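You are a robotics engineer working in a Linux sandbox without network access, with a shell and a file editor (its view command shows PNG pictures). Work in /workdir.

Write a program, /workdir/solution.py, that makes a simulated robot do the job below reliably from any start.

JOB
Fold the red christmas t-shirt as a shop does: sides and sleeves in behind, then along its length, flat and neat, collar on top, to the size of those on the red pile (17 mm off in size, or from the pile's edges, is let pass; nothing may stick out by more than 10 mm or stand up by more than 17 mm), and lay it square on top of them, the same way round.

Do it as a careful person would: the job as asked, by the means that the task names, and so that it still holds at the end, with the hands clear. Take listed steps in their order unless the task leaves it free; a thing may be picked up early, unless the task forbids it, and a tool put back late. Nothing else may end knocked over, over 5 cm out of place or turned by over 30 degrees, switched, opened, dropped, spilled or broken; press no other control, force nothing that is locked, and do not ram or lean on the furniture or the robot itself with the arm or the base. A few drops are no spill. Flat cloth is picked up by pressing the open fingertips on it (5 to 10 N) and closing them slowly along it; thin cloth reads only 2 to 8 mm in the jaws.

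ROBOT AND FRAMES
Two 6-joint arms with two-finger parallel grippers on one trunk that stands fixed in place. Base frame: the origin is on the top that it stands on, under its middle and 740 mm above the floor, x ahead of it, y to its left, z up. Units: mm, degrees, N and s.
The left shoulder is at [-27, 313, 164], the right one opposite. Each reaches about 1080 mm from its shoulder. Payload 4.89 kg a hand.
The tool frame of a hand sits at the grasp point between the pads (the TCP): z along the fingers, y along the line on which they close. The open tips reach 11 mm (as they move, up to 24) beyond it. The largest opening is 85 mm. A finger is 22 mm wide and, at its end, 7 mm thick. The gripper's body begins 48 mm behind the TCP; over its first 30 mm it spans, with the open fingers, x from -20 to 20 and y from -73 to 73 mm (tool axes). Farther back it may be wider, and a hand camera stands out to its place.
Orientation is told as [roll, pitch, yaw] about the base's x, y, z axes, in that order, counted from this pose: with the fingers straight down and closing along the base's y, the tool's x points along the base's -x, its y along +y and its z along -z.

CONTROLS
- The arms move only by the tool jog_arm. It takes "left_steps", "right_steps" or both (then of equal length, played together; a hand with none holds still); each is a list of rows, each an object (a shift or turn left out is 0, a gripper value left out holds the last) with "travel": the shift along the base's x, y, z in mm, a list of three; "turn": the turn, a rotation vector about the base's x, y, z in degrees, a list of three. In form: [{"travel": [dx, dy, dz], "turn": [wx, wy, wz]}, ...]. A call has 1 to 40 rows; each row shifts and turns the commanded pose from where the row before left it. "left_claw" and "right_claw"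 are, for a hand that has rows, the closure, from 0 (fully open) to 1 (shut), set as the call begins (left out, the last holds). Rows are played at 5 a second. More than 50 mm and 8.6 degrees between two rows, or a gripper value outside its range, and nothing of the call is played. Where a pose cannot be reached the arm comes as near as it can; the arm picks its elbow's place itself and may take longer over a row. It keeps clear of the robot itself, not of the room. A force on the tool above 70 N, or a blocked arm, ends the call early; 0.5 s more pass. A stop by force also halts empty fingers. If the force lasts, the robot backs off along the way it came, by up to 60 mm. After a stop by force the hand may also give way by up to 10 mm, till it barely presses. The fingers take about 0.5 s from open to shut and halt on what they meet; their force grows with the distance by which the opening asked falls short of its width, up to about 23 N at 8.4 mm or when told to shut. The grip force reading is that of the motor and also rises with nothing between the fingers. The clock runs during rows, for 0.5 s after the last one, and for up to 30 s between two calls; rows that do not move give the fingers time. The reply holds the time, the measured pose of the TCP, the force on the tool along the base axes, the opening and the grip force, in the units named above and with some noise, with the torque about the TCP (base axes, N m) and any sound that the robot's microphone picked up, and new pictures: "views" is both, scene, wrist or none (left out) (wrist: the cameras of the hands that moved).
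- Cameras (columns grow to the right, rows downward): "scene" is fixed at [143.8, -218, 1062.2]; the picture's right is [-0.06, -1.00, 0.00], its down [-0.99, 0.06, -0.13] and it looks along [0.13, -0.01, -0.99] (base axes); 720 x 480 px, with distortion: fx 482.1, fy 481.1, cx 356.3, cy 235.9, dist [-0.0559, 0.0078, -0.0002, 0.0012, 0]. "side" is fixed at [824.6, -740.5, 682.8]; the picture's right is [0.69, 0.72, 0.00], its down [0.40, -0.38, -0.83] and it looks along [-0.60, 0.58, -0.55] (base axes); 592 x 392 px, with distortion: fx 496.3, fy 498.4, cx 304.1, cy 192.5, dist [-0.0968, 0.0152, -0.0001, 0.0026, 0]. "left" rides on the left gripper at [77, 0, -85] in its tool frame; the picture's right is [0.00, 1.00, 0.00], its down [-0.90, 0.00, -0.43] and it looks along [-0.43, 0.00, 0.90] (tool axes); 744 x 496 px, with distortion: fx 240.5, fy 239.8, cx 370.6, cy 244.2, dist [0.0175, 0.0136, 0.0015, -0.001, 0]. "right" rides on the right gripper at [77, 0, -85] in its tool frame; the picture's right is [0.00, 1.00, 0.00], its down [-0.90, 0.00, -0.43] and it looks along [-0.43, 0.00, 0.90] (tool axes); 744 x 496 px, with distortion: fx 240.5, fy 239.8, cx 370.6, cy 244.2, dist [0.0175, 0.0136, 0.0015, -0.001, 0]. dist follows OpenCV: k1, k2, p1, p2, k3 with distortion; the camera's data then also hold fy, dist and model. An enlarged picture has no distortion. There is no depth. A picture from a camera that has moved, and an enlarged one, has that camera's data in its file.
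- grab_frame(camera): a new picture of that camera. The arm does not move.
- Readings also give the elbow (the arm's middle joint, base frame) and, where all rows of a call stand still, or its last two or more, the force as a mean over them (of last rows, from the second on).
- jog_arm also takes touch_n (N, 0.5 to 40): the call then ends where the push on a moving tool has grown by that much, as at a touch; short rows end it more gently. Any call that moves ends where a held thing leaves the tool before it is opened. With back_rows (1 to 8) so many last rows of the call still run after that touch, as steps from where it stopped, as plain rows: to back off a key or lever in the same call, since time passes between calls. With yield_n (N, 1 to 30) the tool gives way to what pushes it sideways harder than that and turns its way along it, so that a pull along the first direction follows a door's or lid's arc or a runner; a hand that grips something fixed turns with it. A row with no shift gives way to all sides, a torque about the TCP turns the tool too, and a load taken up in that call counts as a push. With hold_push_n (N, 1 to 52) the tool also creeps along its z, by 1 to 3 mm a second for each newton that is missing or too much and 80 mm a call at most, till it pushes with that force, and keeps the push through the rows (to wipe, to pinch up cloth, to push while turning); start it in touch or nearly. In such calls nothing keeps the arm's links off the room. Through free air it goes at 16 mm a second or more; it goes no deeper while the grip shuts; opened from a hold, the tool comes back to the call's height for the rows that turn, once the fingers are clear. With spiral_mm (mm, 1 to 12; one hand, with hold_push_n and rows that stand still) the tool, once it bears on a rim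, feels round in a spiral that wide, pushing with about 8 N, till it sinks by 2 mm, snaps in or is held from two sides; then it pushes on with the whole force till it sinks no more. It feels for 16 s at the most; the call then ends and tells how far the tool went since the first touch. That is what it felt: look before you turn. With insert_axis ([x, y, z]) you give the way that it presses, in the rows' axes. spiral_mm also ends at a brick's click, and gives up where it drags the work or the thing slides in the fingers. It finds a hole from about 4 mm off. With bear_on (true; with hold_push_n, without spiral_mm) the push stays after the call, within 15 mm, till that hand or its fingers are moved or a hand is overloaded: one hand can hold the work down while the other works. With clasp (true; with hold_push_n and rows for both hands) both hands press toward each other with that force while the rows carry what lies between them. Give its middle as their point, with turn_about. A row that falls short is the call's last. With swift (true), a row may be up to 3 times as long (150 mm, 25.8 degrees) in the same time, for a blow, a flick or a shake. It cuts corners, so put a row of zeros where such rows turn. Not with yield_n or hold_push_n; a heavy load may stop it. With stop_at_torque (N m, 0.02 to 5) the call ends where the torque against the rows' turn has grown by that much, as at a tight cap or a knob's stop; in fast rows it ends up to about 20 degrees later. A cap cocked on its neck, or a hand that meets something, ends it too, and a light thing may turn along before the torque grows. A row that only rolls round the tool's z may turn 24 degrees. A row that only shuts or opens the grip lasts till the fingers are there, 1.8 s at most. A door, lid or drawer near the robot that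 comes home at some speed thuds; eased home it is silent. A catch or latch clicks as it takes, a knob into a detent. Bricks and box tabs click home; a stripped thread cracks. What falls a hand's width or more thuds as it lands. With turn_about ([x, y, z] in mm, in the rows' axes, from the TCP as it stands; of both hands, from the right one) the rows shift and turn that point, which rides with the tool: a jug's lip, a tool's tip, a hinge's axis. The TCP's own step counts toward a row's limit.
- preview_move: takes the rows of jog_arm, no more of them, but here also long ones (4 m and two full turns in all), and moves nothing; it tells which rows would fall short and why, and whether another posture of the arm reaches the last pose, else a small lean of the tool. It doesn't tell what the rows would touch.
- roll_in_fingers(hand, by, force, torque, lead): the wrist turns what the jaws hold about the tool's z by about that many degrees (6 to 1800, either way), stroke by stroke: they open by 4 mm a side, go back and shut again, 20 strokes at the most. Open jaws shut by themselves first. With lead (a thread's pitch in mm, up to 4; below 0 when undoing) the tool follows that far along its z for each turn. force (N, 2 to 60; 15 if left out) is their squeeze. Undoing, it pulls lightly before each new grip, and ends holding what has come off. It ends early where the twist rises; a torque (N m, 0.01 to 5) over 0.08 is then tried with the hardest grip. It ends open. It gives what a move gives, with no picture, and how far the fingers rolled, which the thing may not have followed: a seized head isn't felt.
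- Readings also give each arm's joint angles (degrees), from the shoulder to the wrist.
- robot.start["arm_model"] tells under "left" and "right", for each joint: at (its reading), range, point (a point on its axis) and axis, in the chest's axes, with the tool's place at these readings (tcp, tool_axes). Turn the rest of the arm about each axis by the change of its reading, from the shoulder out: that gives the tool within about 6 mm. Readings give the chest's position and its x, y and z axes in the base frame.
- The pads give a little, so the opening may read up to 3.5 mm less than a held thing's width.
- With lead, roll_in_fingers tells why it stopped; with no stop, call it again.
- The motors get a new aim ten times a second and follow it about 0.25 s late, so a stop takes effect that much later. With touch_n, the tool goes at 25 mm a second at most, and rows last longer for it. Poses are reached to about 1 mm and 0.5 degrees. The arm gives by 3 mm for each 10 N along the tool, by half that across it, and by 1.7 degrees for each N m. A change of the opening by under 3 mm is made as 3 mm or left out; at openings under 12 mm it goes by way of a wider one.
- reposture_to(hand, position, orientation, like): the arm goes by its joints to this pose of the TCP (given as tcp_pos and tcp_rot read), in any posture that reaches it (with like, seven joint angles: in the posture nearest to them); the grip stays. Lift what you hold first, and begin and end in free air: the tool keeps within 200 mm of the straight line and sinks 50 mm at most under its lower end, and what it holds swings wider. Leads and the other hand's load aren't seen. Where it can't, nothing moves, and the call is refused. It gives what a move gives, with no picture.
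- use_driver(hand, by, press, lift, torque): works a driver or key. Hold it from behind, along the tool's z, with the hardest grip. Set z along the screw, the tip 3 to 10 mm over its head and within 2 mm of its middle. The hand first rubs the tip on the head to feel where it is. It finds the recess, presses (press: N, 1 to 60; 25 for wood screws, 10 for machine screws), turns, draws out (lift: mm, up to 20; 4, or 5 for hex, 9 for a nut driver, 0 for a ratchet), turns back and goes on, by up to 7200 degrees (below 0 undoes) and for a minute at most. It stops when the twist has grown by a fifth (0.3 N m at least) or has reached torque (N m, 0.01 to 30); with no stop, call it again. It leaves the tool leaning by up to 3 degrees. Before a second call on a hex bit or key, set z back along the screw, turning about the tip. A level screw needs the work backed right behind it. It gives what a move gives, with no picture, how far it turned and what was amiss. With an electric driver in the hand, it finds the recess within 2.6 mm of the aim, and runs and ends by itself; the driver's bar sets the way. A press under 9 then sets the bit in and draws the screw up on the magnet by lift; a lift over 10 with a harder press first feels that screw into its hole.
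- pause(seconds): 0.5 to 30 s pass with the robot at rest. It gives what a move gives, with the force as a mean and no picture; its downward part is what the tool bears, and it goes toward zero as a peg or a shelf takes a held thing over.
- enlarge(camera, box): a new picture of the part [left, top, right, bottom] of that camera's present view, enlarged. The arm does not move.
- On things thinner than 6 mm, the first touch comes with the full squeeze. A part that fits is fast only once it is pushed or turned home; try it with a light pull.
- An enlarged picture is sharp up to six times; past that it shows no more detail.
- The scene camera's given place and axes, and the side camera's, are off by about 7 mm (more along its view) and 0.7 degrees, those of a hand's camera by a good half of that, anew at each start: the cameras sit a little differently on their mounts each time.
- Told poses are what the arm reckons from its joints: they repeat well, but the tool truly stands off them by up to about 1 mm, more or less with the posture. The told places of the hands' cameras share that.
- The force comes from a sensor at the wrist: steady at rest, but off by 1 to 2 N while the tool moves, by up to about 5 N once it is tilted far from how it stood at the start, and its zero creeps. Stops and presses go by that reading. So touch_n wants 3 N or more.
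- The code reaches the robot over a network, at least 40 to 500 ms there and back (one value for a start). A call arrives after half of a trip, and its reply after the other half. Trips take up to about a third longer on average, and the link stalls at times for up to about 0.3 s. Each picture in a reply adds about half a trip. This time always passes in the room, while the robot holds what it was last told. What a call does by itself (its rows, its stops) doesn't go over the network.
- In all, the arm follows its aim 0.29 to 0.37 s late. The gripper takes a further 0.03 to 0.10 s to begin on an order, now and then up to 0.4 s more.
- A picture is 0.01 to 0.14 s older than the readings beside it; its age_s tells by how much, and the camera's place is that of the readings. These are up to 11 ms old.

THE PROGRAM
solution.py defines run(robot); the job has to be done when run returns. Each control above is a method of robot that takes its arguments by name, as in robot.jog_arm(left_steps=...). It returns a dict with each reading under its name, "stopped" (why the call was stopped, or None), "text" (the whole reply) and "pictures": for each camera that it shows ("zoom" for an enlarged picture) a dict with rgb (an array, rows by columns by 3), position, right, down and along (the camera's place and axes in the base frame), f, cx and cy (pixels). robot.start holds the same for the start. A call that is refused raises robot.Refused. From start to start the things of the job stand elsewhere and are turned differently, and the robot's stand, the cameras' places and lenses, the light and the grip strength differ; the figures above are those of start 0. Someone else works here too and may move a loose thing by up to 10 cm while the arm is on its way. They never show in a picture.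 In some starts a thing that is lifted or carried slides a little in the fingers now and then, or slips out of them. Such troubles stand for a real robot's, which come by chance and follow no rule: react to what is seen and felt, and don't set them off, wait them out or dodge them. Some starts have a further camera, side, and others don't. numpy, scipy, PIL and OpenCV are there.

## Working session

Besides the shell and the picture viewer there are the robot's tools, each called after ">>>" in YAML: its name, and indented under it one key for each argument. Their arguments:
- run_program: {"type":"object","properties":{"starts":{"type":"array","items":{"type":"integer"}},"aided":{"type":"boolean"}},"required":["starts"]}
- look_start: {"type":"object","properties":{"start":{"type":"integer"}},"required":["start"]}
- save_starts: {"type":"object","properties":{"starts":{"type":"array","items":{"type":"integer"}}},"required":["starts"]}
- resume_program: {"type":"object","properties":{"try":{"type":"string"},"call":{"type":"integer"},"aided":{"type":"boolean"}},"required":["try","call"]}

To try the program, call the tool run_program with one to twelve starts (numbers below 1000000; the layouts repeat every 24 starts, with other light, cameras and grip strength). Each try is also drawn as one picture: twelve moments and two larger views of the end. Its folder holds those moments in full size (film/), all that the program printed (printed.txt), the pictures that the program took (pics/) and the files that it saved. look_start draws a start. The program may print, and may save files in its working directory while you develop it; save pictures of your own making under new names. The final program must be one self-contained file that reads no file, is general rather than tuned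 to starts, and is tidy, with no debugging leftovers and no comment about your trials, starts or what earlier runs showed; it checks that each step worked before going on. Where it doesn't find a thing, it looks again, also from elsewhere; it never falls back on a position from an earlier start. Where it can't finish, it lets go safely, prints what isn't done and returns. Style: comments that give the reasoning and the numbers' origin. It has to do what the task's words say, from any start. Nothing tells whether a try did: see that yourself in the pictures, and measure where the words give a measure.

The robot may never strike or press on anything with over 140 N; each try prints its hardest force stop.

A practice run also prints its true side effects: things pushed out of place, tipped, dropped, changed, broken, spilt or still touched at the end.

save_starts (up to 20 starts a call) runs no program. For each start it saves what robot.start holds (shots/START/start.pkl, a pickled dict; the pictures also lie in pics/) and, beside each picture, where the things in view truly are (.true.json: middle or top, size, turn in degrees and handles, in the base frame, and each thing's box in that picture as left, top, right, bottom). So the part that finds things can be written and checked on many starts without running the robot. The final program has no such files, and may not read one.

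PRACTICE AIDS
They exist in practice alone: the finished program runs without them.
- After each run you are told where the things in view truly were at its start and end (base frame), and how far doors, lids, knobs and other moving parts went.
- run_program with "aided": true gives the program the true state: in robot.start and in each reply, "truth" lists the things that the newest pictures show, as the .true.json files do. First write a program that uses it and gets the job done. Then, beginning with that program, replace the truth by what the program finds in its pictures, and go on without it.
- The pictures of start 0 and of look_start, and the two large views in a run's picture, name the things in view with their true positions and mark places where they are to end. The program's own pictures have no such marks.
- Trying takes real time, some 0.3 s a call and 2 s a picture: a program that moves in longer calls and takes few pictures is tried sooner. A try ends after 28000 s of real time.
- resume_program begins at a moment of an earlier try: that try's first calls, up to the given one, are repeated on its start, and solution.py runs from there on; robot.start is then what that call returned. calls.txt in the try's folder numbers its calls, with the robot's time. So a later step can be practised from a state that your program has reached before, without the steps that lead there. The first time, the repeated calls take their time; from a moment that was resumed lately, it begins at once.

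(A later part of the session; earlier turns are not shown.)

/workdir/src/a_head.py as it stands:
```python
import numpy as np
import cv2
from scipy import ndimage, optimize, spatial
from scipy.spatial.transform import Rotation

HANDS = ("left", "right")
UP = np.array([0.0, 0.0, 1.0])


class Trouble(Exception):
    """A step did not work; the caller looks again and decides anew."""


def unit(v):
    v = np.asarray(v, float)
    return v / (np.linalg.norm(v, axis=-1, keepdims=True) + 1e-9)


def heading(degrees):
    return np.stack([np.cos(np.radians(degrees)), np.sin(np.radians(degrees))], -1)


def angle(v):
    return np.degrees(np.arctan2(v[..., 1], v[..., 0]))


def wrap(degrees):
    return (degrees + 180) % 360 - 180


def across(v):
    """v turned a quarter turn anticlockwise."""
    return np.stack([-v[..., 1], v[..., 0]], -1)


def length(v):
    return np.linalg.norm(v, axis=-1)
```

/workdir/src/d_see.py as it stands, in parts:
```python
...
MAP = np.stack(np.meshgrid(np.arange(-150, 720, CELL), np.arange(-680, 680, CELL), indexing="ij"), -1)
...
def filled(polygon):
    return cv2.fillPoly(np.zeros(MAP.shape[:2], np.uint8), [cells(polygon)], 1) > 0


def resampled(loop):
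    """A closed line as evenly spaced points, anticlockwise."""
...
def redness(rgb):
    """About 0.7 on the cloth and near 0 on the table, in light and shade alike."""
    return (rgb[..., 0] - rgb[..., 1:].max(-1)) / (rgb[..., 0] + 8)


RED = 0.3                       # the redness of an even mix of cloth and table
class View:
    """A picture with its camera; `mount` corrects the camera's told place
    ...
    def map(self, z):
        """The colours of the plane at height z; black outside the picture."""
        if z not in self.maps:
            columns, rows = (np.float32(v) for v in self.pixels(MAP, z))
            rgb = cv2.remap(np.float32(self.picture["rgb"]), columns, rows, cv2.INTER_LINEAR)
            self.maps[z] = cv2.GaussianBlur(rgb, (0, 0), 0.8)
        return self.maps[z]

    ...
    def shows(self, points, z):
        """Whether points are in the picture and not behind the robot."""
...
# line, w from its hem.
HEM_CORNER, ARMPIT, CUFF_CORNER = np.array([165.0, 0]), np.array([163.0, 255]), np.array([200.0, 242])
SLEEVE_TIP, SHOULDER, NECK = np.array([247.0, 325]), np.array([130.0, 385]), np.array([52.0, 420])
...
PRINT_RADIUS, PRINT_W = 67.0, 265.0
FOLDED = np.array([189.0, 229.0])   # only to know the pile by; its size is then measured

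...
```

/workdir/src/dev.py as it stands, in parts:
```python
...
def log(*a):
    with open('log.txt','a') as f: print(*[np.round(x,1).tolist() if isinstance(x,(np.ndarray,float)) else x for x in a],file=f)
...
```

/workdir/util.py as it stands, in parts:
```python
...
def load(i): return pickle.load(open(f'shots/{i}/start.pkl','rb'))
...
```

```bash
cd /workdir; cat util.py mont.py fake.py t2.py t7.py; ls runs/012_start8 runs/012_start8/*; cat shots/0/pics/*scene.true.json | head -60
```

```text
import pickle,json,cv2,numpy as np
def load(i): return pickle.load(open(f'shots/{i}/start.pkl','rb'))
def loadpic(base):
    p=json.load(open(base+'.json')); p={k:(np.array(v) if isinstance(v,list) else v) for k,v in p.items()}
    p['rgb']=cv2.imread(base+'.png')[:,:,::-1].copy(); return p
def proj(p,X):
    X=np.asarray(X,float)-p['position']
    z=X@p['along']; z=np.where(z<1,1,z); x=X@p['right']/z; y=X@p['down']/z
    k1,k2,p1,p2,k3=p.get('dist',np.zeros(5)); r2=np.minimum(x*x+y*y,6); d=1+k1*r2+k2*r2*r2+k3*r2**3
    xd=x*d+2*p1*x*y+p2*(r2+2*x*x); yd=y*d+p1*(r2+2*y*y)+2*p2*x*y
    return np.stack([p['f']*xd+p['cx'],p.get('fy',p['f'])*yd+p['cy']],-1)
def ortho(p,x0=-450,x1=750,y0=-750,y1=750,s=2.5,z=0):
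    xs=np.arange(x1,x0,-s); ys=np.arange(y1,y0,-s)
    X,Y=np.meshgrid(xs,ys,indexing='ij'); uv=proj(p,np.stack([X,Y,np.full_like(X,z)],-1)).astype(np.float32)
    return cv2.remap(p['rgb'][:,:,::-1],uv[...,0],uv[...,1],cv2.INTER_LINEAR)
def gridded(p,x0,x1,y0,y1,s=0.7,z=0,step=50,gain=1.0):
    im=ortho(p,x0,x1,y0,y1,s,z); im=np.clip(im*gain,0,255).astype(np.uint8); ov=im.copy()
    for x in range(int(np.ceil(x0/step))*step,int(x1),step): cv2.line(ov,(0,int((x1-x)/s)),(4000,int((x1-x)/s)),(0,255,0),1); cv2.putText(im,str(x),(0,int((x1-x)/s)),0,.5,(255,0,0))
    for y in range(int(np.ceil(y0/step))*step,int(y1),step): cv2.line(ov,(int((y1-y)/s),0),(int((y1-y)/s),4000),(0,255,0),1); cv2.putText(im,str(y),(int((y1-y)/s),15),0,.5,(255,0,0))
    return cv2.addWeighted(im,.75,ov,.25,0)
import sys,cv2,numpy as np
def mont(files,out,cols=4,w=480,labels=None):
    ims=[]
    for i,f in enumerate(files):
        im=cv2.imread(f) if isinstance(f,str) else f
        h=int(im.shape[0]*w/im.shape[1]); im=cv2.resize(im,(w,h),interpolation=cv2.INTER_AREA)
        cv2.putText(im,labels[i] if labels else (f[-34:] if isinstance(f,str) else str(i)),(3,14),0,0.45,(0,255,255),1)
        ims.append(im)
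    H=max(i.shape[0] for i in ims)
    ims=[np.pad(i,((0,H-i.shape[0]),(0,0),(0,0))) for i in ims]
    while len(ims)%cols: ims.append(np.zeros_like(ims[0]))
    cv2.imwrite(out,np.vstack([np.hstack(ims[i:i+cols]) for i in range(0,len(ims),cols)]))
if __name__=='__main__':
    mont(sys.argv[4:],sys.argv[1],int(sys.argv[2]),int(sys.argv[3]))
"""kinematic stand-in for the robot, to catch coding errors before a run"""
import numpy as np, pickle, copy
from scipy.spatial.transform import Rotation as Rot
class Fake:
    class Refused(Exception): pass
    def __init__(s,k):
        s.start=pickle.load(open(f'/workdir/shots/{k}/start.pkl','rb')); s.st={a:copy.deepcopy(b) for a,b in s.start.items() if a!='pictures'}; s.st['text']=''
    def jog_arm(s,**k):
        for h in ('left','right'):
            rows=k.get(h+'_steps')
            if rows is None: continue
            assert 1<=len(rows)<=40
            p=np.array(s.st[h+'_tcp_pos'],float); R=Rot.from_euler('xyz',s.st[h+'_tcp_rot'],degrees=True)
            for r in rows:
                t=np.array(r.get('travel',[0,0,0])); w=np.array(r.get('turn',[0,0,0])); assert np.linalg.norm(t)<=50 and np.linalg.norm(w)<=8.6,(t,w)
                p=p+t; R=Rot.from_rotvec(w,degrees=True)*R
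            s.st[h+'_tcp_pos']=p.tolist(); s.st[h+'_tcp_rot']=R.as_euler('xyz',degrees=True).tolist(); s.st[h+'_wrist_force']=[0,0,7 if p[2]<40 else 0]
            if h+'_claw' in k: assert 0<=k[h+'_claw']<=1; s.st[h+'_finger_gap']=max(3,round(85*(1-k[h+'_claw']),1))
        s.st['time_s']=round(s.st['time_s']+len(rows)*.2+.7,1)
        return dict(s.st)
    def grab_frame(s,camera): return dict(s.st,pictures=s.start['pictures'])
    def enlarge(s,**k): raise Exception('no')
import sys,os,json,numpy as np
from fake import Fake
k=int(sys.argv[1]); os.makedirs(f'/tmp/f_start{k}',exist_ok=True); src=open('solution.py').read(); os.chdir(f'/tmp/f_start{k}'); open('log.txt','w')
exec(src); R=Fake(k%24); R.st['truth']=R.start['truth']=json.load(open(f'/workdir/shots/{k%24}/pics/000_scene.true.json'))['things']
b=max(SG*(PC+CP*i*120+across(CP)*j*100)[1] for i in (-1,1) for j in (-1,1)); yc=SG*(b+215); h=SG*(b+35); xc=300
box=lambda x0,x1,y0,y1:np.array([[x,y] for x in np.linspace(x0,x1,20) for y in np.linspace(y0,y1,20)],float)
seq=[np.zeros((4,2)),np.array([[430,yc-160],[430,yc+160],[200,yc+200],[200,yc-200.]])]+[np.array([[xc-165,h],[xc+165,h],[xc-247,h+SG*325],[xc+247,h+SG*325.]])]*2+[np.array([[90,h],[420,h],[8,h+SG*325],[500,h+SG*325.]])]
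T=lambda A:seq.pop(0)
def blob(p,near,z=3,name=None,**k):
    if name=='a0': return box(near[0]-20,near[0]+20,near[1]-50,near[1]+50)
    if name=='c1': return box(180,370,h,h+SG*415)
    return box(near[0]-95,near[0]+95,near[1]-112,near[1]+112)
run(R); print(k,[l.strip()[:100] for l in open('log.txt') if not l.startswith(' ')], R.st['time_s'])
exec(open('src/a_head.py').read()+open('src/b_arm.py').read()+open('src/d_see.py').read())
import glob,time
from util import loadpic
from mont import mont
def crop(im,c,half=300):
    j,i=cells(np.array(c)); h=int(half/CELL); im=np.pad(im,((h,h),(h,h),(0,0)))
    return np.ascontiguousarray(im[i:i+2*h,j:j+2*h][::-1,::-1,::-1])
ims=[];L=[]
for k in (16,40,64,88,20,8,13,0,6,19):
    fs=sorted(f for f in glob.glob(f'runs/012_start{k}/pics/*.png') if ('left' in f or 'right' in f) and '/000' not in f)
    for f in fs[1:4 if k in(8,20) else 3]:
        t=time.time(); v=View(loadpic(f[:-4])); red=v.red(3)
        pl=find_pile(v,42)
        if pl and pl[0]>.5: red&=~filled(cv2.convexHull(np.float32(np.r_[pl[2].corners(8),v.onto(pl[2].corners(8),42,3)]))[:,0])
        o=outlines(red,6000)[0]; seen=v.shows(o,3); t1=time.time()
        fr,off=fit_pattern(o,seen); t2=time.time()
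        im=np.uint8(v.map(3)).copy()
        for p,e in zip(cells(fr(*PATTERN.T)),off): cv2.circle(im,tuple(map(int,p)),1,(0,255,0) if e<8 else (0,0,255),-1)
        if pl: cv2.polylines(im,[cells(v.onto(pl[2].corners(),42,3))],True,(255,255,0))
        ims.append(crop(im,(o.min(0)+o.max(0))/2+[0,0],330)); L.append(f'{k} {f[-13:-4]} {pl[0] if pl else 0:.2f} {(off<8).mean():.2f} {t1-t:.2f} {t2-t1:.2f}')
mont(ims,'v/m.png',6,310,L)
runs/012_start8/a0.png
runs/012_start8/a1.png
runs/012_start8/b0.png
runs/012_start8/b1.png
runs/012_start8/c0.png
runs/012_start8/c1.png
runs/012_start8/c2.png
runs/012_start8/calls.txt
runs/012_start8/d0.png
runs/012_start8/d1.png
runs/012_start8/e0.png
runs/012_start8/e1.png
runs/012_start8/e2.png
runs/012_start8/film.png
runs/012_start8/log.txt
runs/012_start8/printed.txt
runs/012_start8/solution.py

runs/012_start8:
a0.png
a1.png
b0.png
b1.png
c0.png
c1.png
c2.png
calls.txt
d0.png
d1.png
e0.png
e1.png
e2.png
film
film.png
log.txt
pics
printed.txt
solution.py

runs/012_start8/film:
00_0s.png
01_12s.png
02_24s.png
03_40s.png
04_55s.png
05_72s.png
06_78s.png
07_90s.png
08_103s.png
09_120s.png
10_139s.png
11_152s.png

runs/012_start8/pics:
000_left.json
000_left.png
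000_right.json
000_right.png
000_scene.json
000_scene.png
000_side.json
000_side.png
008_left.json
008_left.png
020_left.json
020_left.png
029_zoom.json
029_zoom.png
034_left.json
034_left.png
045_left.json
045_left.png
056_left.json
056_left.png
057_zoom.json
057_zoom.png
068_left.json
068_left.png
069_zoom.json
069_zoom.png
079_zoom.json
079_zoom.png
084_right.json
084_right.png
085_zoom.json
085_zoom.png
{"time_s": 0.0, "things": [{"name": "red christmas t-shirt", "centre": [228.0, -138.0, 26.0], "corners": [[337.0, -181.0, 5.0], [296.0, -63.0, 31.0], [135.0, -40.0, 7.0], [187.0, -244.0, 8.0]], "top_z": 73.0, "own_corners": [[211.0, -130.0, 1.0], [241.0, -189.0, 1.0], [260.0, -227.0, 5.0], [167.0, -60.0, 1.0]], "lies_open": 0.24, "neck": [220.0, -252.0, 1.0], "box": [259, 212, 372, 307]}]}
```

View /workdir/runs/012_start8/film.png

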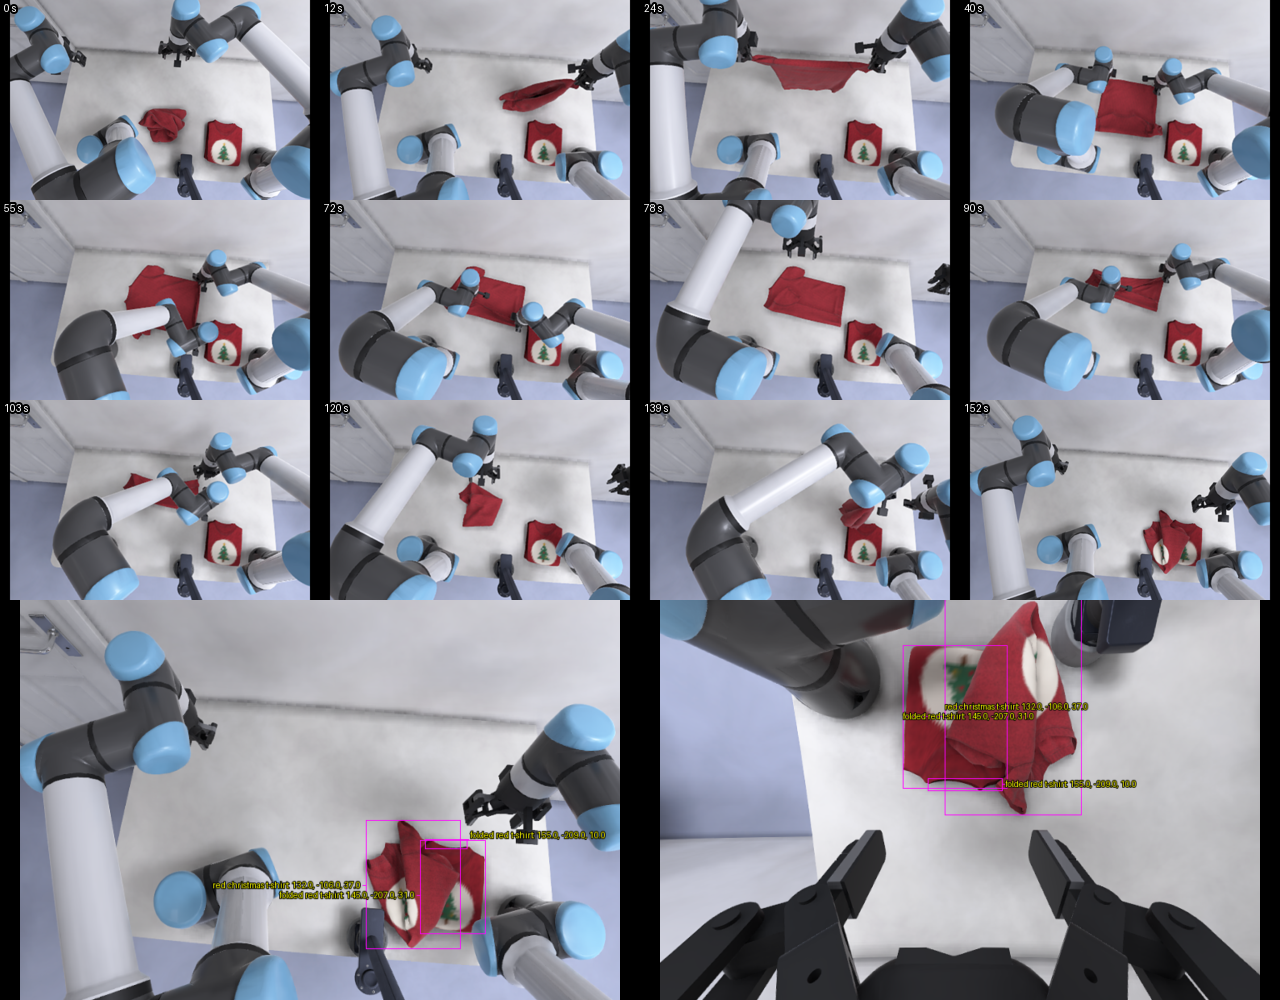

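```bash
cd /workdir; python3 mont.py v/m.png 4 450 runs/012_start8/{a0,a1,b0,b1,c0,c1,c2,d0,d1,e0,e1,e2}.png; cat runs/012_start8/log.txt | cut -c1-200 | grep -v '^    T' | head -110
```

```text
b -96.9
choice 0.4 (1,)
   pinch/travel 3.1 | [390,420,260,0,0,0] F[1,0,1] 85.3/0 | [300,14,90,-90,0,0] F[0,0,0] 45.2/0 top 73.0
   unfold/pinch 4.7 | [390,420,260,0,0,0] F[0,0,1] 85.3/0 | [300,14,1,-90,0,0] F[0,0,4] 45.2/0 top 72.0
   unfold/pinch 6.4 | [390,420,260,0,0,0] F[1,0,0] 85.3/0 | [300,14,3,-90,0,0] F[-1,0,5] 3.1/35 top 71.0
   unfold 11.7 | [390,420,260,0,0,0] F[0,0,0] 85.3/0 | [380,-247,300,-90,0,0] F[0,0,0] 3.1/35 top 321.0
   look/travel 14.4 | [438,43,280,0,15,0] F[0,-1,1] 85.3/0 | [380,-247,300,-90,0,0] F[0,0,0] 3.1/35 top 321.0
tail [374.5, 35.5] [[380.0, -249.0], [313.0, 15.0], [372.0, 39.0], [395.0, -251.0]]
choice 0.1 (0,)
   pinch/travel 16.7 | [371,24,90,-15,0,0] F[0,0,1] 39.4/0 | [380,-246,300,-90,0,0] F[0,0,0] 3.1/34 top 321.0
   unfold/pinch 18.2 | [371,24,-1,-15,0,0] F[-1,-1,10] 40.5/1 | [380,-246,300,-90,0,0] F[0,0,0] 3.1/35 top 321.0
   unfold/pinch 19.3 | [371,24,1,-15,0,0] F[1,-2,9] 3.7/35 | [380,-246,300,-90,0,0] F[0,0,0] 3.1/35 top 321.0
   unfold 22.6 | [400,328,380,-90,0,0] F[0,-1,0] 3.7/35 | [400,-92,380,-90,0,0] F[0,1,0] 3.1/35 top 402.0
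   stretch 24.3 | [400,378,380,-90,0,0] F[0,-1,0] 3.7/35 | [400,-142,380,-90,0,0] F[0,2,0] 3.1/35 top 402.0
    ! ["stopped in row 4 (left hand): the force on the tool changed by as much as was asked; the commanded pose now lies on the row's line, as far along as the tool got"]
span 451.5
   unfold 28.1 | [195,303,30,-90,10,-5] F[0,-1,1] 3.7/35 | [195,-67,30,-90,0,0] F[0,0,1] 3.1/35 top 53.0
   unfold/release 29.2 | [195,303,30,-90,10,-5] F[0,-1,1] 25.5/0 | [195,-67,30,-90,0,0] F[0,0,0] 25.2/0 top 50.0
   look/travel 33.6 | [436,118,330,0,15,0] F[0,0,2] 85.3/0 | [390,-420,260,-90,0,0] F[0,0,0] 25.2/0 top 39.0
rot 89.9
choice 5.4 (1, 0)
   pinch/travel 38.3 | [467,228,90,-96,0,0] F[0,0,2] 29.9/0 | [436,-50,90,-96,0,-3] F[0,0,0] 29.9/0 top 39.0
   hem_lay/pinch 39.8 | [467,228,0,-96,0,0] F[1,-1,9] 30.3/0 | [436,-50,1,-96,0,-3] F[0,0,2] 29.9/0 top 39.0
   hem_lay/pinch 40.7 | [467,228,1,-96,0,0] F[1,-1,7] 30.3/0 | [436,-50,-1,-96,0,-3] F[-1,0,5] 30.3/1 top 39.0
   hem_lay/pinch 42.4 | [467,228,2,-96,0,0] F[-1,0,7] 2.0/35 | [436,-50,0,-96,0,-3] F[0,0,4] 3.7/34 top 38.0
   hem_lay/follow 47.3 | [238,420,440,-6,0,0] F[0,-1,1] 2.0/34 | [506,390,440,-6,-18,-32] F[1,2,-2] 3.7/35 top 459.0
   stretch 49.4 | [208,423,440,-6,0,0] F[2,0,0] 2.0/35 | [536,387,440,-6,-19,-34] F[-1,2,-2] 3.7/35 top 458.0
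    ! ["stopped in row 4 (right hand): the force on the tool changed by as much as was asked; the commanded pose now lies on the row's line, as far along as the tool got"]
span 316.5
   hem_lay 54.8 | [166,-44,8,-6,0,0] F[2,0,3] 2.0/35 | [474,-79,8,-6,0,0] F[-1,0,1] 3.7/34 top 28.0
   hem_lay/release 55.9 | [166,-44,8,-6,0,0] F[1,0,1] 25.2/0 | [474,-79,8,-6,0,0] F[0,0,1] 25.5/0 top 28.0
laid 28.0 [[467.0, -72.0], [179.0, -44.0], [131.0, 261.0], [544.0, 196.0]]
   look/travel 59.6 | [453,148,380,0,15,0] F[0,0,1] 85.3/0 | [390,-420,260,-6,0,0] F[0,0,0] 25.5/0 top 28.0
choice 2.5 (1, 0)
   pinch/travel 64.8 | [158,215,90,80,0,-8] F[1,0,1] 30.3/0 | [179,-53,90,80,0,0] F[0,0,0] 30.3/0 top 28.0
   side_fold/pinch 66.3 | [158,215,2,80,0,-8] F[-1,0,5] 30.3/0 | [179,-53,0,80,0,0] F[-1,-1,8] 30.9/0 top 28.0
   side_fold/pinch 68.1 | [158,215,3,80,0,-8] F[1,-1,5] 4.1/10 | [179,-53,1,80,0,0] F[1,-1,7] 4.1/11 top 28.0
   side_fold/follow 71.6 | [359,196,9,80,0,-1] F[-1,0,3] 4.4/10 | [243,-63,9,80,0,0] F[-1,1,2] 4.1/12 top 39.0
   side_fold/release 72.7 | [359,196,9,80,0,-1] F[0,0,1] 30.3/0 | [243,-63,9,80,0,0] F[0,0,0] 29.9/0 top 40.0
   side_fold 74.0 | [394,190,7,80,0,-1] F[0,0,1] 30.3/0 | [277,-69,7,80,0,0] F[0,0,0] 29.9/0 top 37.0
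   look/travel 77.8 | [436,148,330,0,15,0] F[0,0,1] 85.3/0 | [390,-420,260,80,0,0] F[-1,0,0] 29.9/0 top 36.0
fold1 36.0
choice 20.5 (1, 0)
   pinch/travel 82.4 | [505,156,90,83,-3,-1] F[1,0,1] 30.3/0 | [441,-95,90,83,0,0] F[0,0,0] 29.9/0 top 36.0
   side_fold/pinch 83.9 | [505,156,1,83,-3,-1] F[-1,1,8] 30.9/2 | [441,-95,0,83,0,0] F[-1,-1,4] 30.3/1 top 36.0
   side_fold/pinch 85.7 | [505,156,2,83,-3,-1] F[-1,0,6] 4.1/8 | [441,-95,1,83,0,0] F[-1,0,4] 4.1/13 top 36.0
   side_fold/follow 90.4 | [401,187,9,83,-5,0] F[4,-8,3] 4.1/9 | [505,-102,9,83,0,0] F[-3,8,0] 3.1/35 top 66.0
   side_fold/release 92.0 | [401,187,9,83,-5,0] F[0,0,1] 29.9/0 | [505,-102,9,83,0,0] F[0,0,0] 30.3/0 top 65.0
   side_fold 93.4 | [366,191,7,83,-5,0] F[2,0,2] 29.9/1 | [470,-98,7,83,0,0] F[0,0,0] 30.3/0 top 64.0
   look/travel 97.7 | [378,148,280,0,15,0] F[0,0,1] 85.3/0 | [390,-420,260,83,0,0] F[0,0,0] 30.3/0 top 64.0
strip [408.0, 142.4] [-0.0, -1.0] [443.3, 198.0] 64.0
choice 2.2 (0, 1)
   pinch/travel 103.3 | [330,-64,90,-2,-6,1] F[0,-1,1] 34.0/0 | [470,-70,90,178,6,-1] F[-1,0,0] 34.3/0 top 64.0
   pinch 104.8 | [330,-64,3,-2,-6,1] F[0,0,4] 34.0/0 | [470,-70,3,178,6,-1] F[0,0,4] 34.3/1 top 64.0
   pinch 105.9 | [330,-64,5,-2,-6,1] F[1,1,3] 1.7/35 | [470,-70,4,178,6,-1] F[-1,1,4] 2.0/35 top 64.0
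   follow 111.9 | [220,222,20,0,0,0] F[1,0,1] 1.7/35 | [360,222,20,180,0,0] F[0,0,0] 2.0/35 top 49.0
   release 113.9 | [220,222,20,0,0,0] F[0,0,0] 29.6/0 | [360,222,20,180,0,0] F[0,0,0] 29.9/0 top 55.0
    115.2 | [220,252,18,0,3,-3] F[0,0,1] 29.6/0 | [360,252,18,180,2,-2] F[0,0,0] 29.9/0 top 54.0
   look/travel 120.2 | [370,142,230,0,15,0] F[-1,0,1] 84.7/0 | [390,-420,260,100,0,0] F[0,0,0] 29.9/0 top 54.0
packet [304.0, 162.9] [-0.5, -0.9] [255.7, 244.4] 54.0
choice 18.1 (1, 0)
   pinch/travel 126.4 | [347,15,90,-117,2,1] F[0,0,1] 44.9/0 | [158,113,90,63,-2,-2] F[0,0,0] 43.9/0 top 54.0
   pinch 127.9 | [347,15,3,-117,1,1] F[0,0,5] 45.2/1 | [158,113,4,63,-2,-1] F[0,0,0] 43.9/0 top 54.0
   pinch 128.8 | [347,15,3,-117,1,1] F[0,0,5] 45.2/1 | [158,113,2,63,-2,-1] F[0,0,0] 43.9/0 top 54.0
   pinch 129.8 | [347,15,2,-117,1,1] F[0,0,6] 45.2/1 | [158,113,0,63,-2,-1] F[0,0,0] 43.9/0 top 54.0
   pinch 130.8 | [347,15,2,-117,1,1] F[0,0,6] 45.2/1 | [158,113,-2,63,-2,-1] F[0,0,3] 43.9/0 top 54.0
   pinch 132.6 | [347,15,4,-117,1,1] F[0,0,4] 2.7/35 | [158,113,0,63,-2,-1] F[-2,0,4] 0.0/26 top 54.0
   follow 139.3 | [291,-131,309,-5,5,3] F[1,0,1] 2.0/34 | [276,-307,309,174,-6,15] F[0,-1,0] 0.0/25 top 330.0
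   follow 143.8 | [27,-108,52,-5,7,4] F[0,-1,2] 2.0/35 | [12,-284,52,175,-9,26] F[0,-2,1] 0.0/25 top 77.0
   release 144.9 | [27,-108,52,-5,7,4] F[0,-1,1] 29.9/0 | [12,-284,52,175,-9,26] F[0,-2,1] 29.9/0 top 77.0
   look/travel 151.5 | [390,420,260,-5,0,0] F[0,0,0] 29.9/0 | [256,-207,260,0,15,0] F[-1,0,1] 85.3/0 top 77.0
final [164.9, -167.3] [0.9, 0.3] [305.7, 285.7] [145.0, -207.0] 77.0
real 724.8
```

View /workdir/v/m.png

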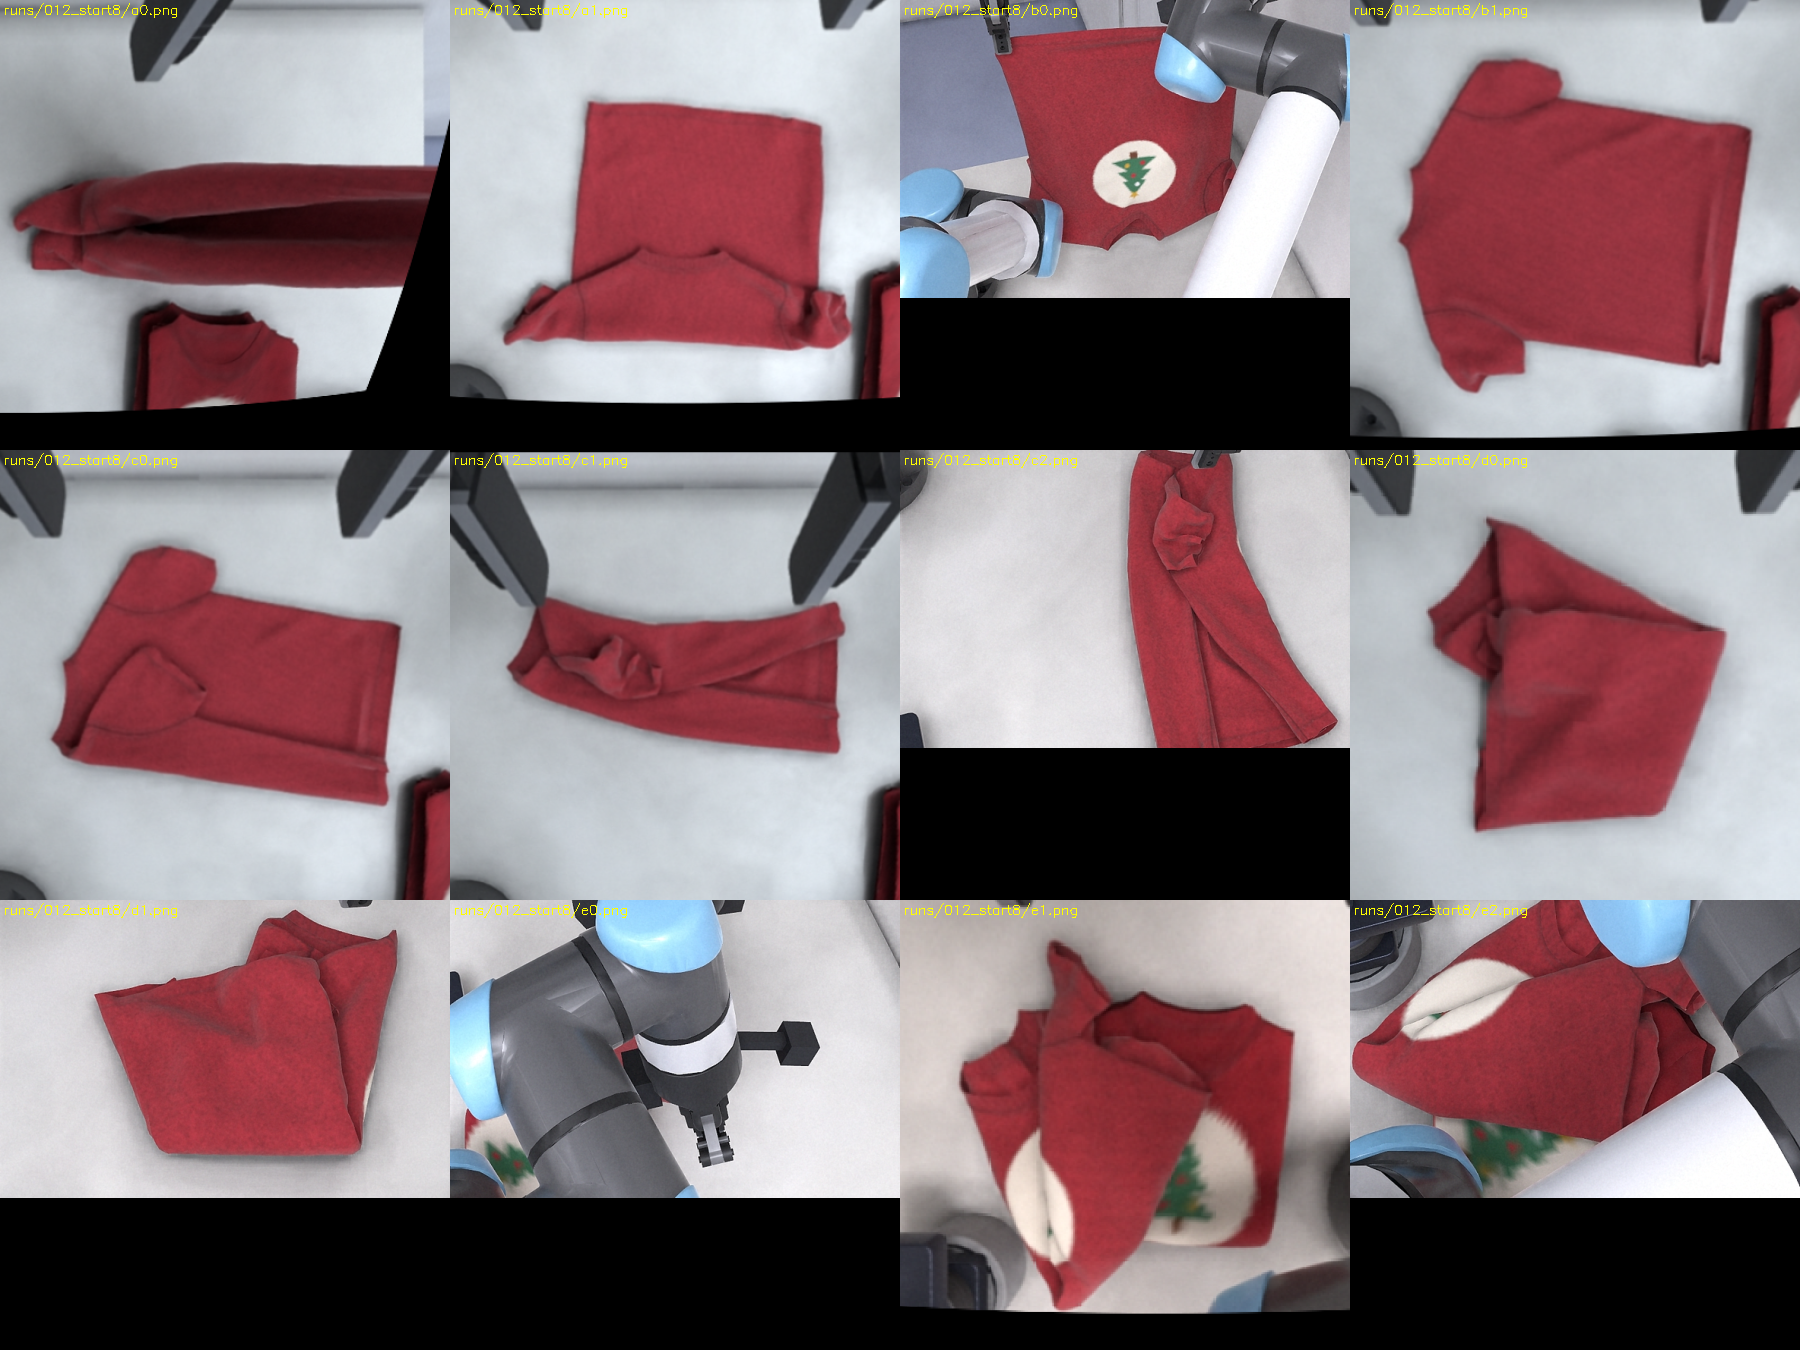

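```bash
cd /workdir; python3 - <<'E'
import re
s=open('src/d_see.py').read()
a=s.index('HEM_CORNER, ARMPIT'); b=s.index('FOLDED =')
s=s[:a]+'''HEM_CORNER, ARMPIT, CUFF_CORNER = np.array([160.0, 0]), np.array([162.0, 257]), np.array([200.0, 250])
SLEEVE_TIP, SHOULDER, NECK = np.array([243.0, 338]), np.array([130.0, 400]), np.array([47.0, 437])
HALF = np.array([HEM_CORNER, ARMPIT, CUFF_CORNER, SLEEVE_TIP, SHOULDER, NECK, (25, 429), (0, 427)])
PATTERN = resampled(np.r_[HALF, HALF[-2::-1] * (-1, 1)])
PRINT_RADIUS, PRINT_W = 67.0, 280.0
'''+s[b:]
open('src/d_see.py','w').write(s)
E
cat > t9.py <<'E'
exec(open('src/a_head.py').read()+open('src/b_arm.py').read()+open('src/d_see.py').read())
import warnings; warnings.simplefilter('ignore')
from util import load
def find_end(views):
    part = np.s_[np.searchsorted(MAP[:, 0, 0], 330):, np.searchsorted(MAP[0, :, 1], -330):np.searchsorted(MAP[0, :, 1], 330):6]
    places, steps = MAP[part], []
    for view in views:
        rgb = view.map(0)[part]
        bare = view.shows(places.reshape(-1, 2), 0).reshape(places.shape[:2]) & (redness(rgb) < RED)&(rgb.min(-1)>40)
        step = ndimage.gaussian_filter1d(np.log(rgb + 5), 2, axis=0, order=1)
        steps.append(np.ma.masked_array(step, ~np.repeat(ndimage.binary_erosion(bare,np.ones((9,1)))[..., None], 3, -1)))
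    steps=np.ma.concatenate(steps, 1)
    profile = np.ma.median(steps, axis=1).filled(0)*(steps.count(1)>10)
    k=np.argmax(length(profile))
    tot=profile[max(k-10,0):k+10].sum(0)
    return places[k,0,0], length(profile)[k], tot, tot[2]-tot[0]
for k in range(26):
    s=load(k); print(k, *[ (c,)+tuple(np.round(x,3).tolist() for x in find_end([View(s['pictures'][c])])) for c in ('scene',)], *[ (c,)+tuple(np.round(x,2).tolist() for x in find_end([View(s['pictures'][c]) for c in ('left','right')])) for c in ('h',)], np.round(s['left_tcp_pos'][0]),np.round(s['right_tcp_pos'][0]))
E
python3 t9.py
```

```text
0 ('scene', 462.0, 0.04399999976158142, [-0.20999999344348907, -0.16699999570846558, -0.035999998450279236], 0.17399999499320984) ('h', 448.5, 0.05999999865889549, [-0.23999999463558197, -0.1899999976158142, -0.03999999910593033], 0.20000000298023224) 467.0 506.0
1 ('scene', 466.5, 0.0729999989271164, [-0.30399999022483826, -0.26100000739097595, -0.11800000071525574], 0.1860000044107437) ('h', 451.5, 0.05000000074505806, [-0.23999999463558197, -0.20000000298023224, -0.07000000029802322], 0.1599999964237213) 380.0 394.0
2 ('scene', 448.5, 0.05900000035762787, [-0.24799999594688416, -0.20999999344348907, -0.07199999690055847], 0.17599999904632568) ('h', 447.0, 0.07000000029802322, [-0.28999999165534973, -0.25, -0.11999999731779099], 0.17000000178813934) 383.0 541.0
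3 ('scene', 459.0, 0.054999999701976776, [-0.2409999966621399, -0.1979999989271164, -0.06300000101327896], 0.17800000309944153) ('h', 451.5, 0.07000000029802322, [-0.30000001192092896, -0.23999999463558197, -0.09000000357627869], 0.20999999344348907) 561.0 405.0
4 ('scene', 406.5, 0.05999999865889549, [-0.23000000417232513, -0.20100000500679016, -0.06700000166893005], 0.16300000250339508) ('h', 408.0, 0.03999999910593033, [-0.1899999976158142, -0.15000000596046448, -0.019999999552965164], 0.17000000178813934) 388.0 396.0
5 ('scene', 661.5, 0.09000000357627869, [0.22300000488758087, 0.2150000035762787, 0.22699999809265137], 0.004000000189989805) ('h', 657.0, 0.05000000074505806, [0.23000000417232513, 0.23000000417232513, 0.23999999463558197], 0.009999999776482582) 435.0 385.0
6 ('scene', 457.5, 0.0430000014603138, [-0.17900000512599945, -0.13300000131130219, 0.004000000189989805], 0.18199999630451202) ('h', 456.0, 0.05999999865889549, [-0.25, -0.20999999344348907, -0.05999999865889549], 0.1899999976158142) 533.0 576.0
7 ('scene', 448.5, 0.05299999937415123, [-0.20499999821186066, -0.15600000321865082, -0.04699999839067459], 0.15800000727176666) ('h', 448.5, 0.05999999865889549, [-0.27000001072883606, -0.23000000417232513, -0.09000000357627869], 0.18000000715255737) 383.0 368.0
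8 ('scene', 643.5, 0.04399999976158142, [0.1459999978542328, 0.1550000011920929, 0.17399999499320984], 0.02800000086426735) ('h', 660.0, 0.05000000074505806, [0.18000000715255737, 0.18000000715255737, 0.1899999976158142], 0.0) 407.0 466.0
9 ('scene', 607.5, 0.05400000140070915, [0.2590000033378601, 0.25699999928474426, 0.26899999380111694], 0.009999999776482582) ('h', 606.0, 0.07000000029802322, [0.23999999463558197, 0.23999999463558197, 0.25], 0.009999999776482582) 490.0 513.0
10 ('scene', 618.0, 0.039000000804662704, [0.20399999618530273, 0.20399999618530273, 0.21799999475479126], 0.013000000268220901) ('h', 606.0, 0.07999999821186066, [0.23000000417232513, 0.23000000417232513, 0.23999999463558197], 0.009999999776482582) 405.0 513.0
11 ('scene', 646.5, 0.014000000432133675, [-0.08500000089406967, -0.09200000017881393, -0.08900000154972076], -0.004000000189989805) ('h', 664.5, 0.03999999910593033, [0.11999999731779099, 0.12999999523162842, 0.14000000059604645], 0.009999999776482582) 379.0 385.0
12 ('scene', 459.0, 0.06400000303983688, [-0.26100000739097595, -0.22699999809265137, -0.09099999815225601], 0.16899999976158142) ('h', 453.0, 0.05000000074505806, [-0.20999999344348907, -0.17000000178813934, -0.03999999910593033], 0.17000000178813934) 470.0 475.0
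13 ('scene', 562.5, 0.04500000178813934, [0.18400000035762787, 0.1889999955892563, 0.19099999964237213], 0.007000000216066837) ('h', 553.5, 0.07999999821186066, [0.20000000298023224, 0.20000000298023224, 0.20999999344348907], 0.0) 439.0 474.0
14 ('scene', 658.5, 0.03700000047683716, [0.14399999380111694, 0.16500000655651093, 0.18700000643730164], 0.0430000014603138) ('h', 657.0, 0.05000000074505806, [0.10999999940395355, 0.10999999940395355, 0.12999999523162842], 0.009999999776482582) 452.0 473.0
15 ('scene', 591.0, 0.08500000089406967, [0.2409999966621399, 0.24799999594688416, 0.25600001215934753], 0.014999999664723873) ('h', 601.5, 0.09000000357627869, [0.23999999463558197, 0.23999999463558197, 0.25999999046325684], 0.019999999552965164) 442.0 474.0
16 ('scene', 663.0, 0.039000000804662704, [0.23100000619888306, 0.23100000619888306, 0.24199999868869781], 0.012000000104308128) ('h', 657.0, 0.03999999910593033, [0.3100000023841858, 0.3100000023841858, 0.3100000023841858], 0.0) 482.0 530.0
17 ('scene', 609.0, 0.05400000140070915, [0.2029999941587448, 0.20600000023841858, 0.2160000056028366], 0.013000000268220901) ('h', 604.5, 0.05999999865889549, [0.27000001072883606, 0.27000001072883606, 0.2800000011920929], 0.009999999776482582) 385.0 466.0
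18 ('scene', 601.5, 0.04699999839067459, [0.29499998688697815, 0.2939999997615814, 0.3059999942779541], 0.010999999940395355) ('h', 606.0, 0.07999999821186066, [0.23000000417232513, 0.23000000417232513, 0.25], 0.019999999552965164) 426.0 513.0
19 ('scene', 459.0, 0.04800000041723251, [-0.19499999284744263, -0.14900000393390656, -0.014999999664723873], 0.18000000715255737) ('h', 448.5, 0.05999999865889549, [-0.2199999988079071, -0.18000000715255737, -0.05000000074505806], 0.1599999964237213) 467.0 427.0
20 ('scene', 673.5, 0.05900000035762787, [0.3109999895095825, 0.30799999833106995, 0.32899999618530273], 0.017000000923871994) ('h', 655.5, 0.07999999821186066, [0.25999999046325684, 0.25999999046325684, 0.27000001072883606], 0.009999999776482582) 554.0 553.0
21 ('scene', 445.5, 0.057999998331069946, [-0.2529999911785126, -0.19900000095367432, -0.06199999898672104], 0.19099999964237213) ('h', 450.0, 0.05000000074505806, [-0.2199999988079071, -0.17000000178813934, -0.03999999910593033], 0.18000000715255737) 383.0 419.0
22 ('scene', 649.5, 0.07100000232458115, [0.32899999618530273, 0.29499998688697815, 0.30000001192092896], -0.028999999165534973) ('h', 663.0, 0.03999999910593033, [0.1899999976158142, 0.1899999976158142, 0.20000000298023224], 0.019999999552965164) 410.0 468.0
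23 ('scene', 616.5, 0.01899999938905239, [-0.0820000022649765, -0.08100000023841858, -0.08500000089406967], -0.003000000026077032) ('h', 655.5, 0.07000000029802322, [0.23999999463558197, 0.23999999463558197, 0.25], 0.009999999776482582) 515.0 474.0
24 ('scene', 453.0, 0.04899999871850014, [-0.20000000298023224, -0.1599999964237213, -0.017000000923871994], 0.18299999833106995) ('h', 453.0, 0.03999999910593033, [-0.20000000298023224, -0.14000000059604645, -0.009999999776482582], 0.18000000715255737) 471.0 346.0
25 ('scene', 460.5, 0.057999998331069946, [-0.21899999678134918, -0.20800000429153442, -0.10000000149011612], 0.11900000274181366) ('h', 448.5, 0.07000000029802322, [-0.30000001192092896, -0.25, -0.10999999940395355], 0.18000000715255737) 384.0 456.0
```

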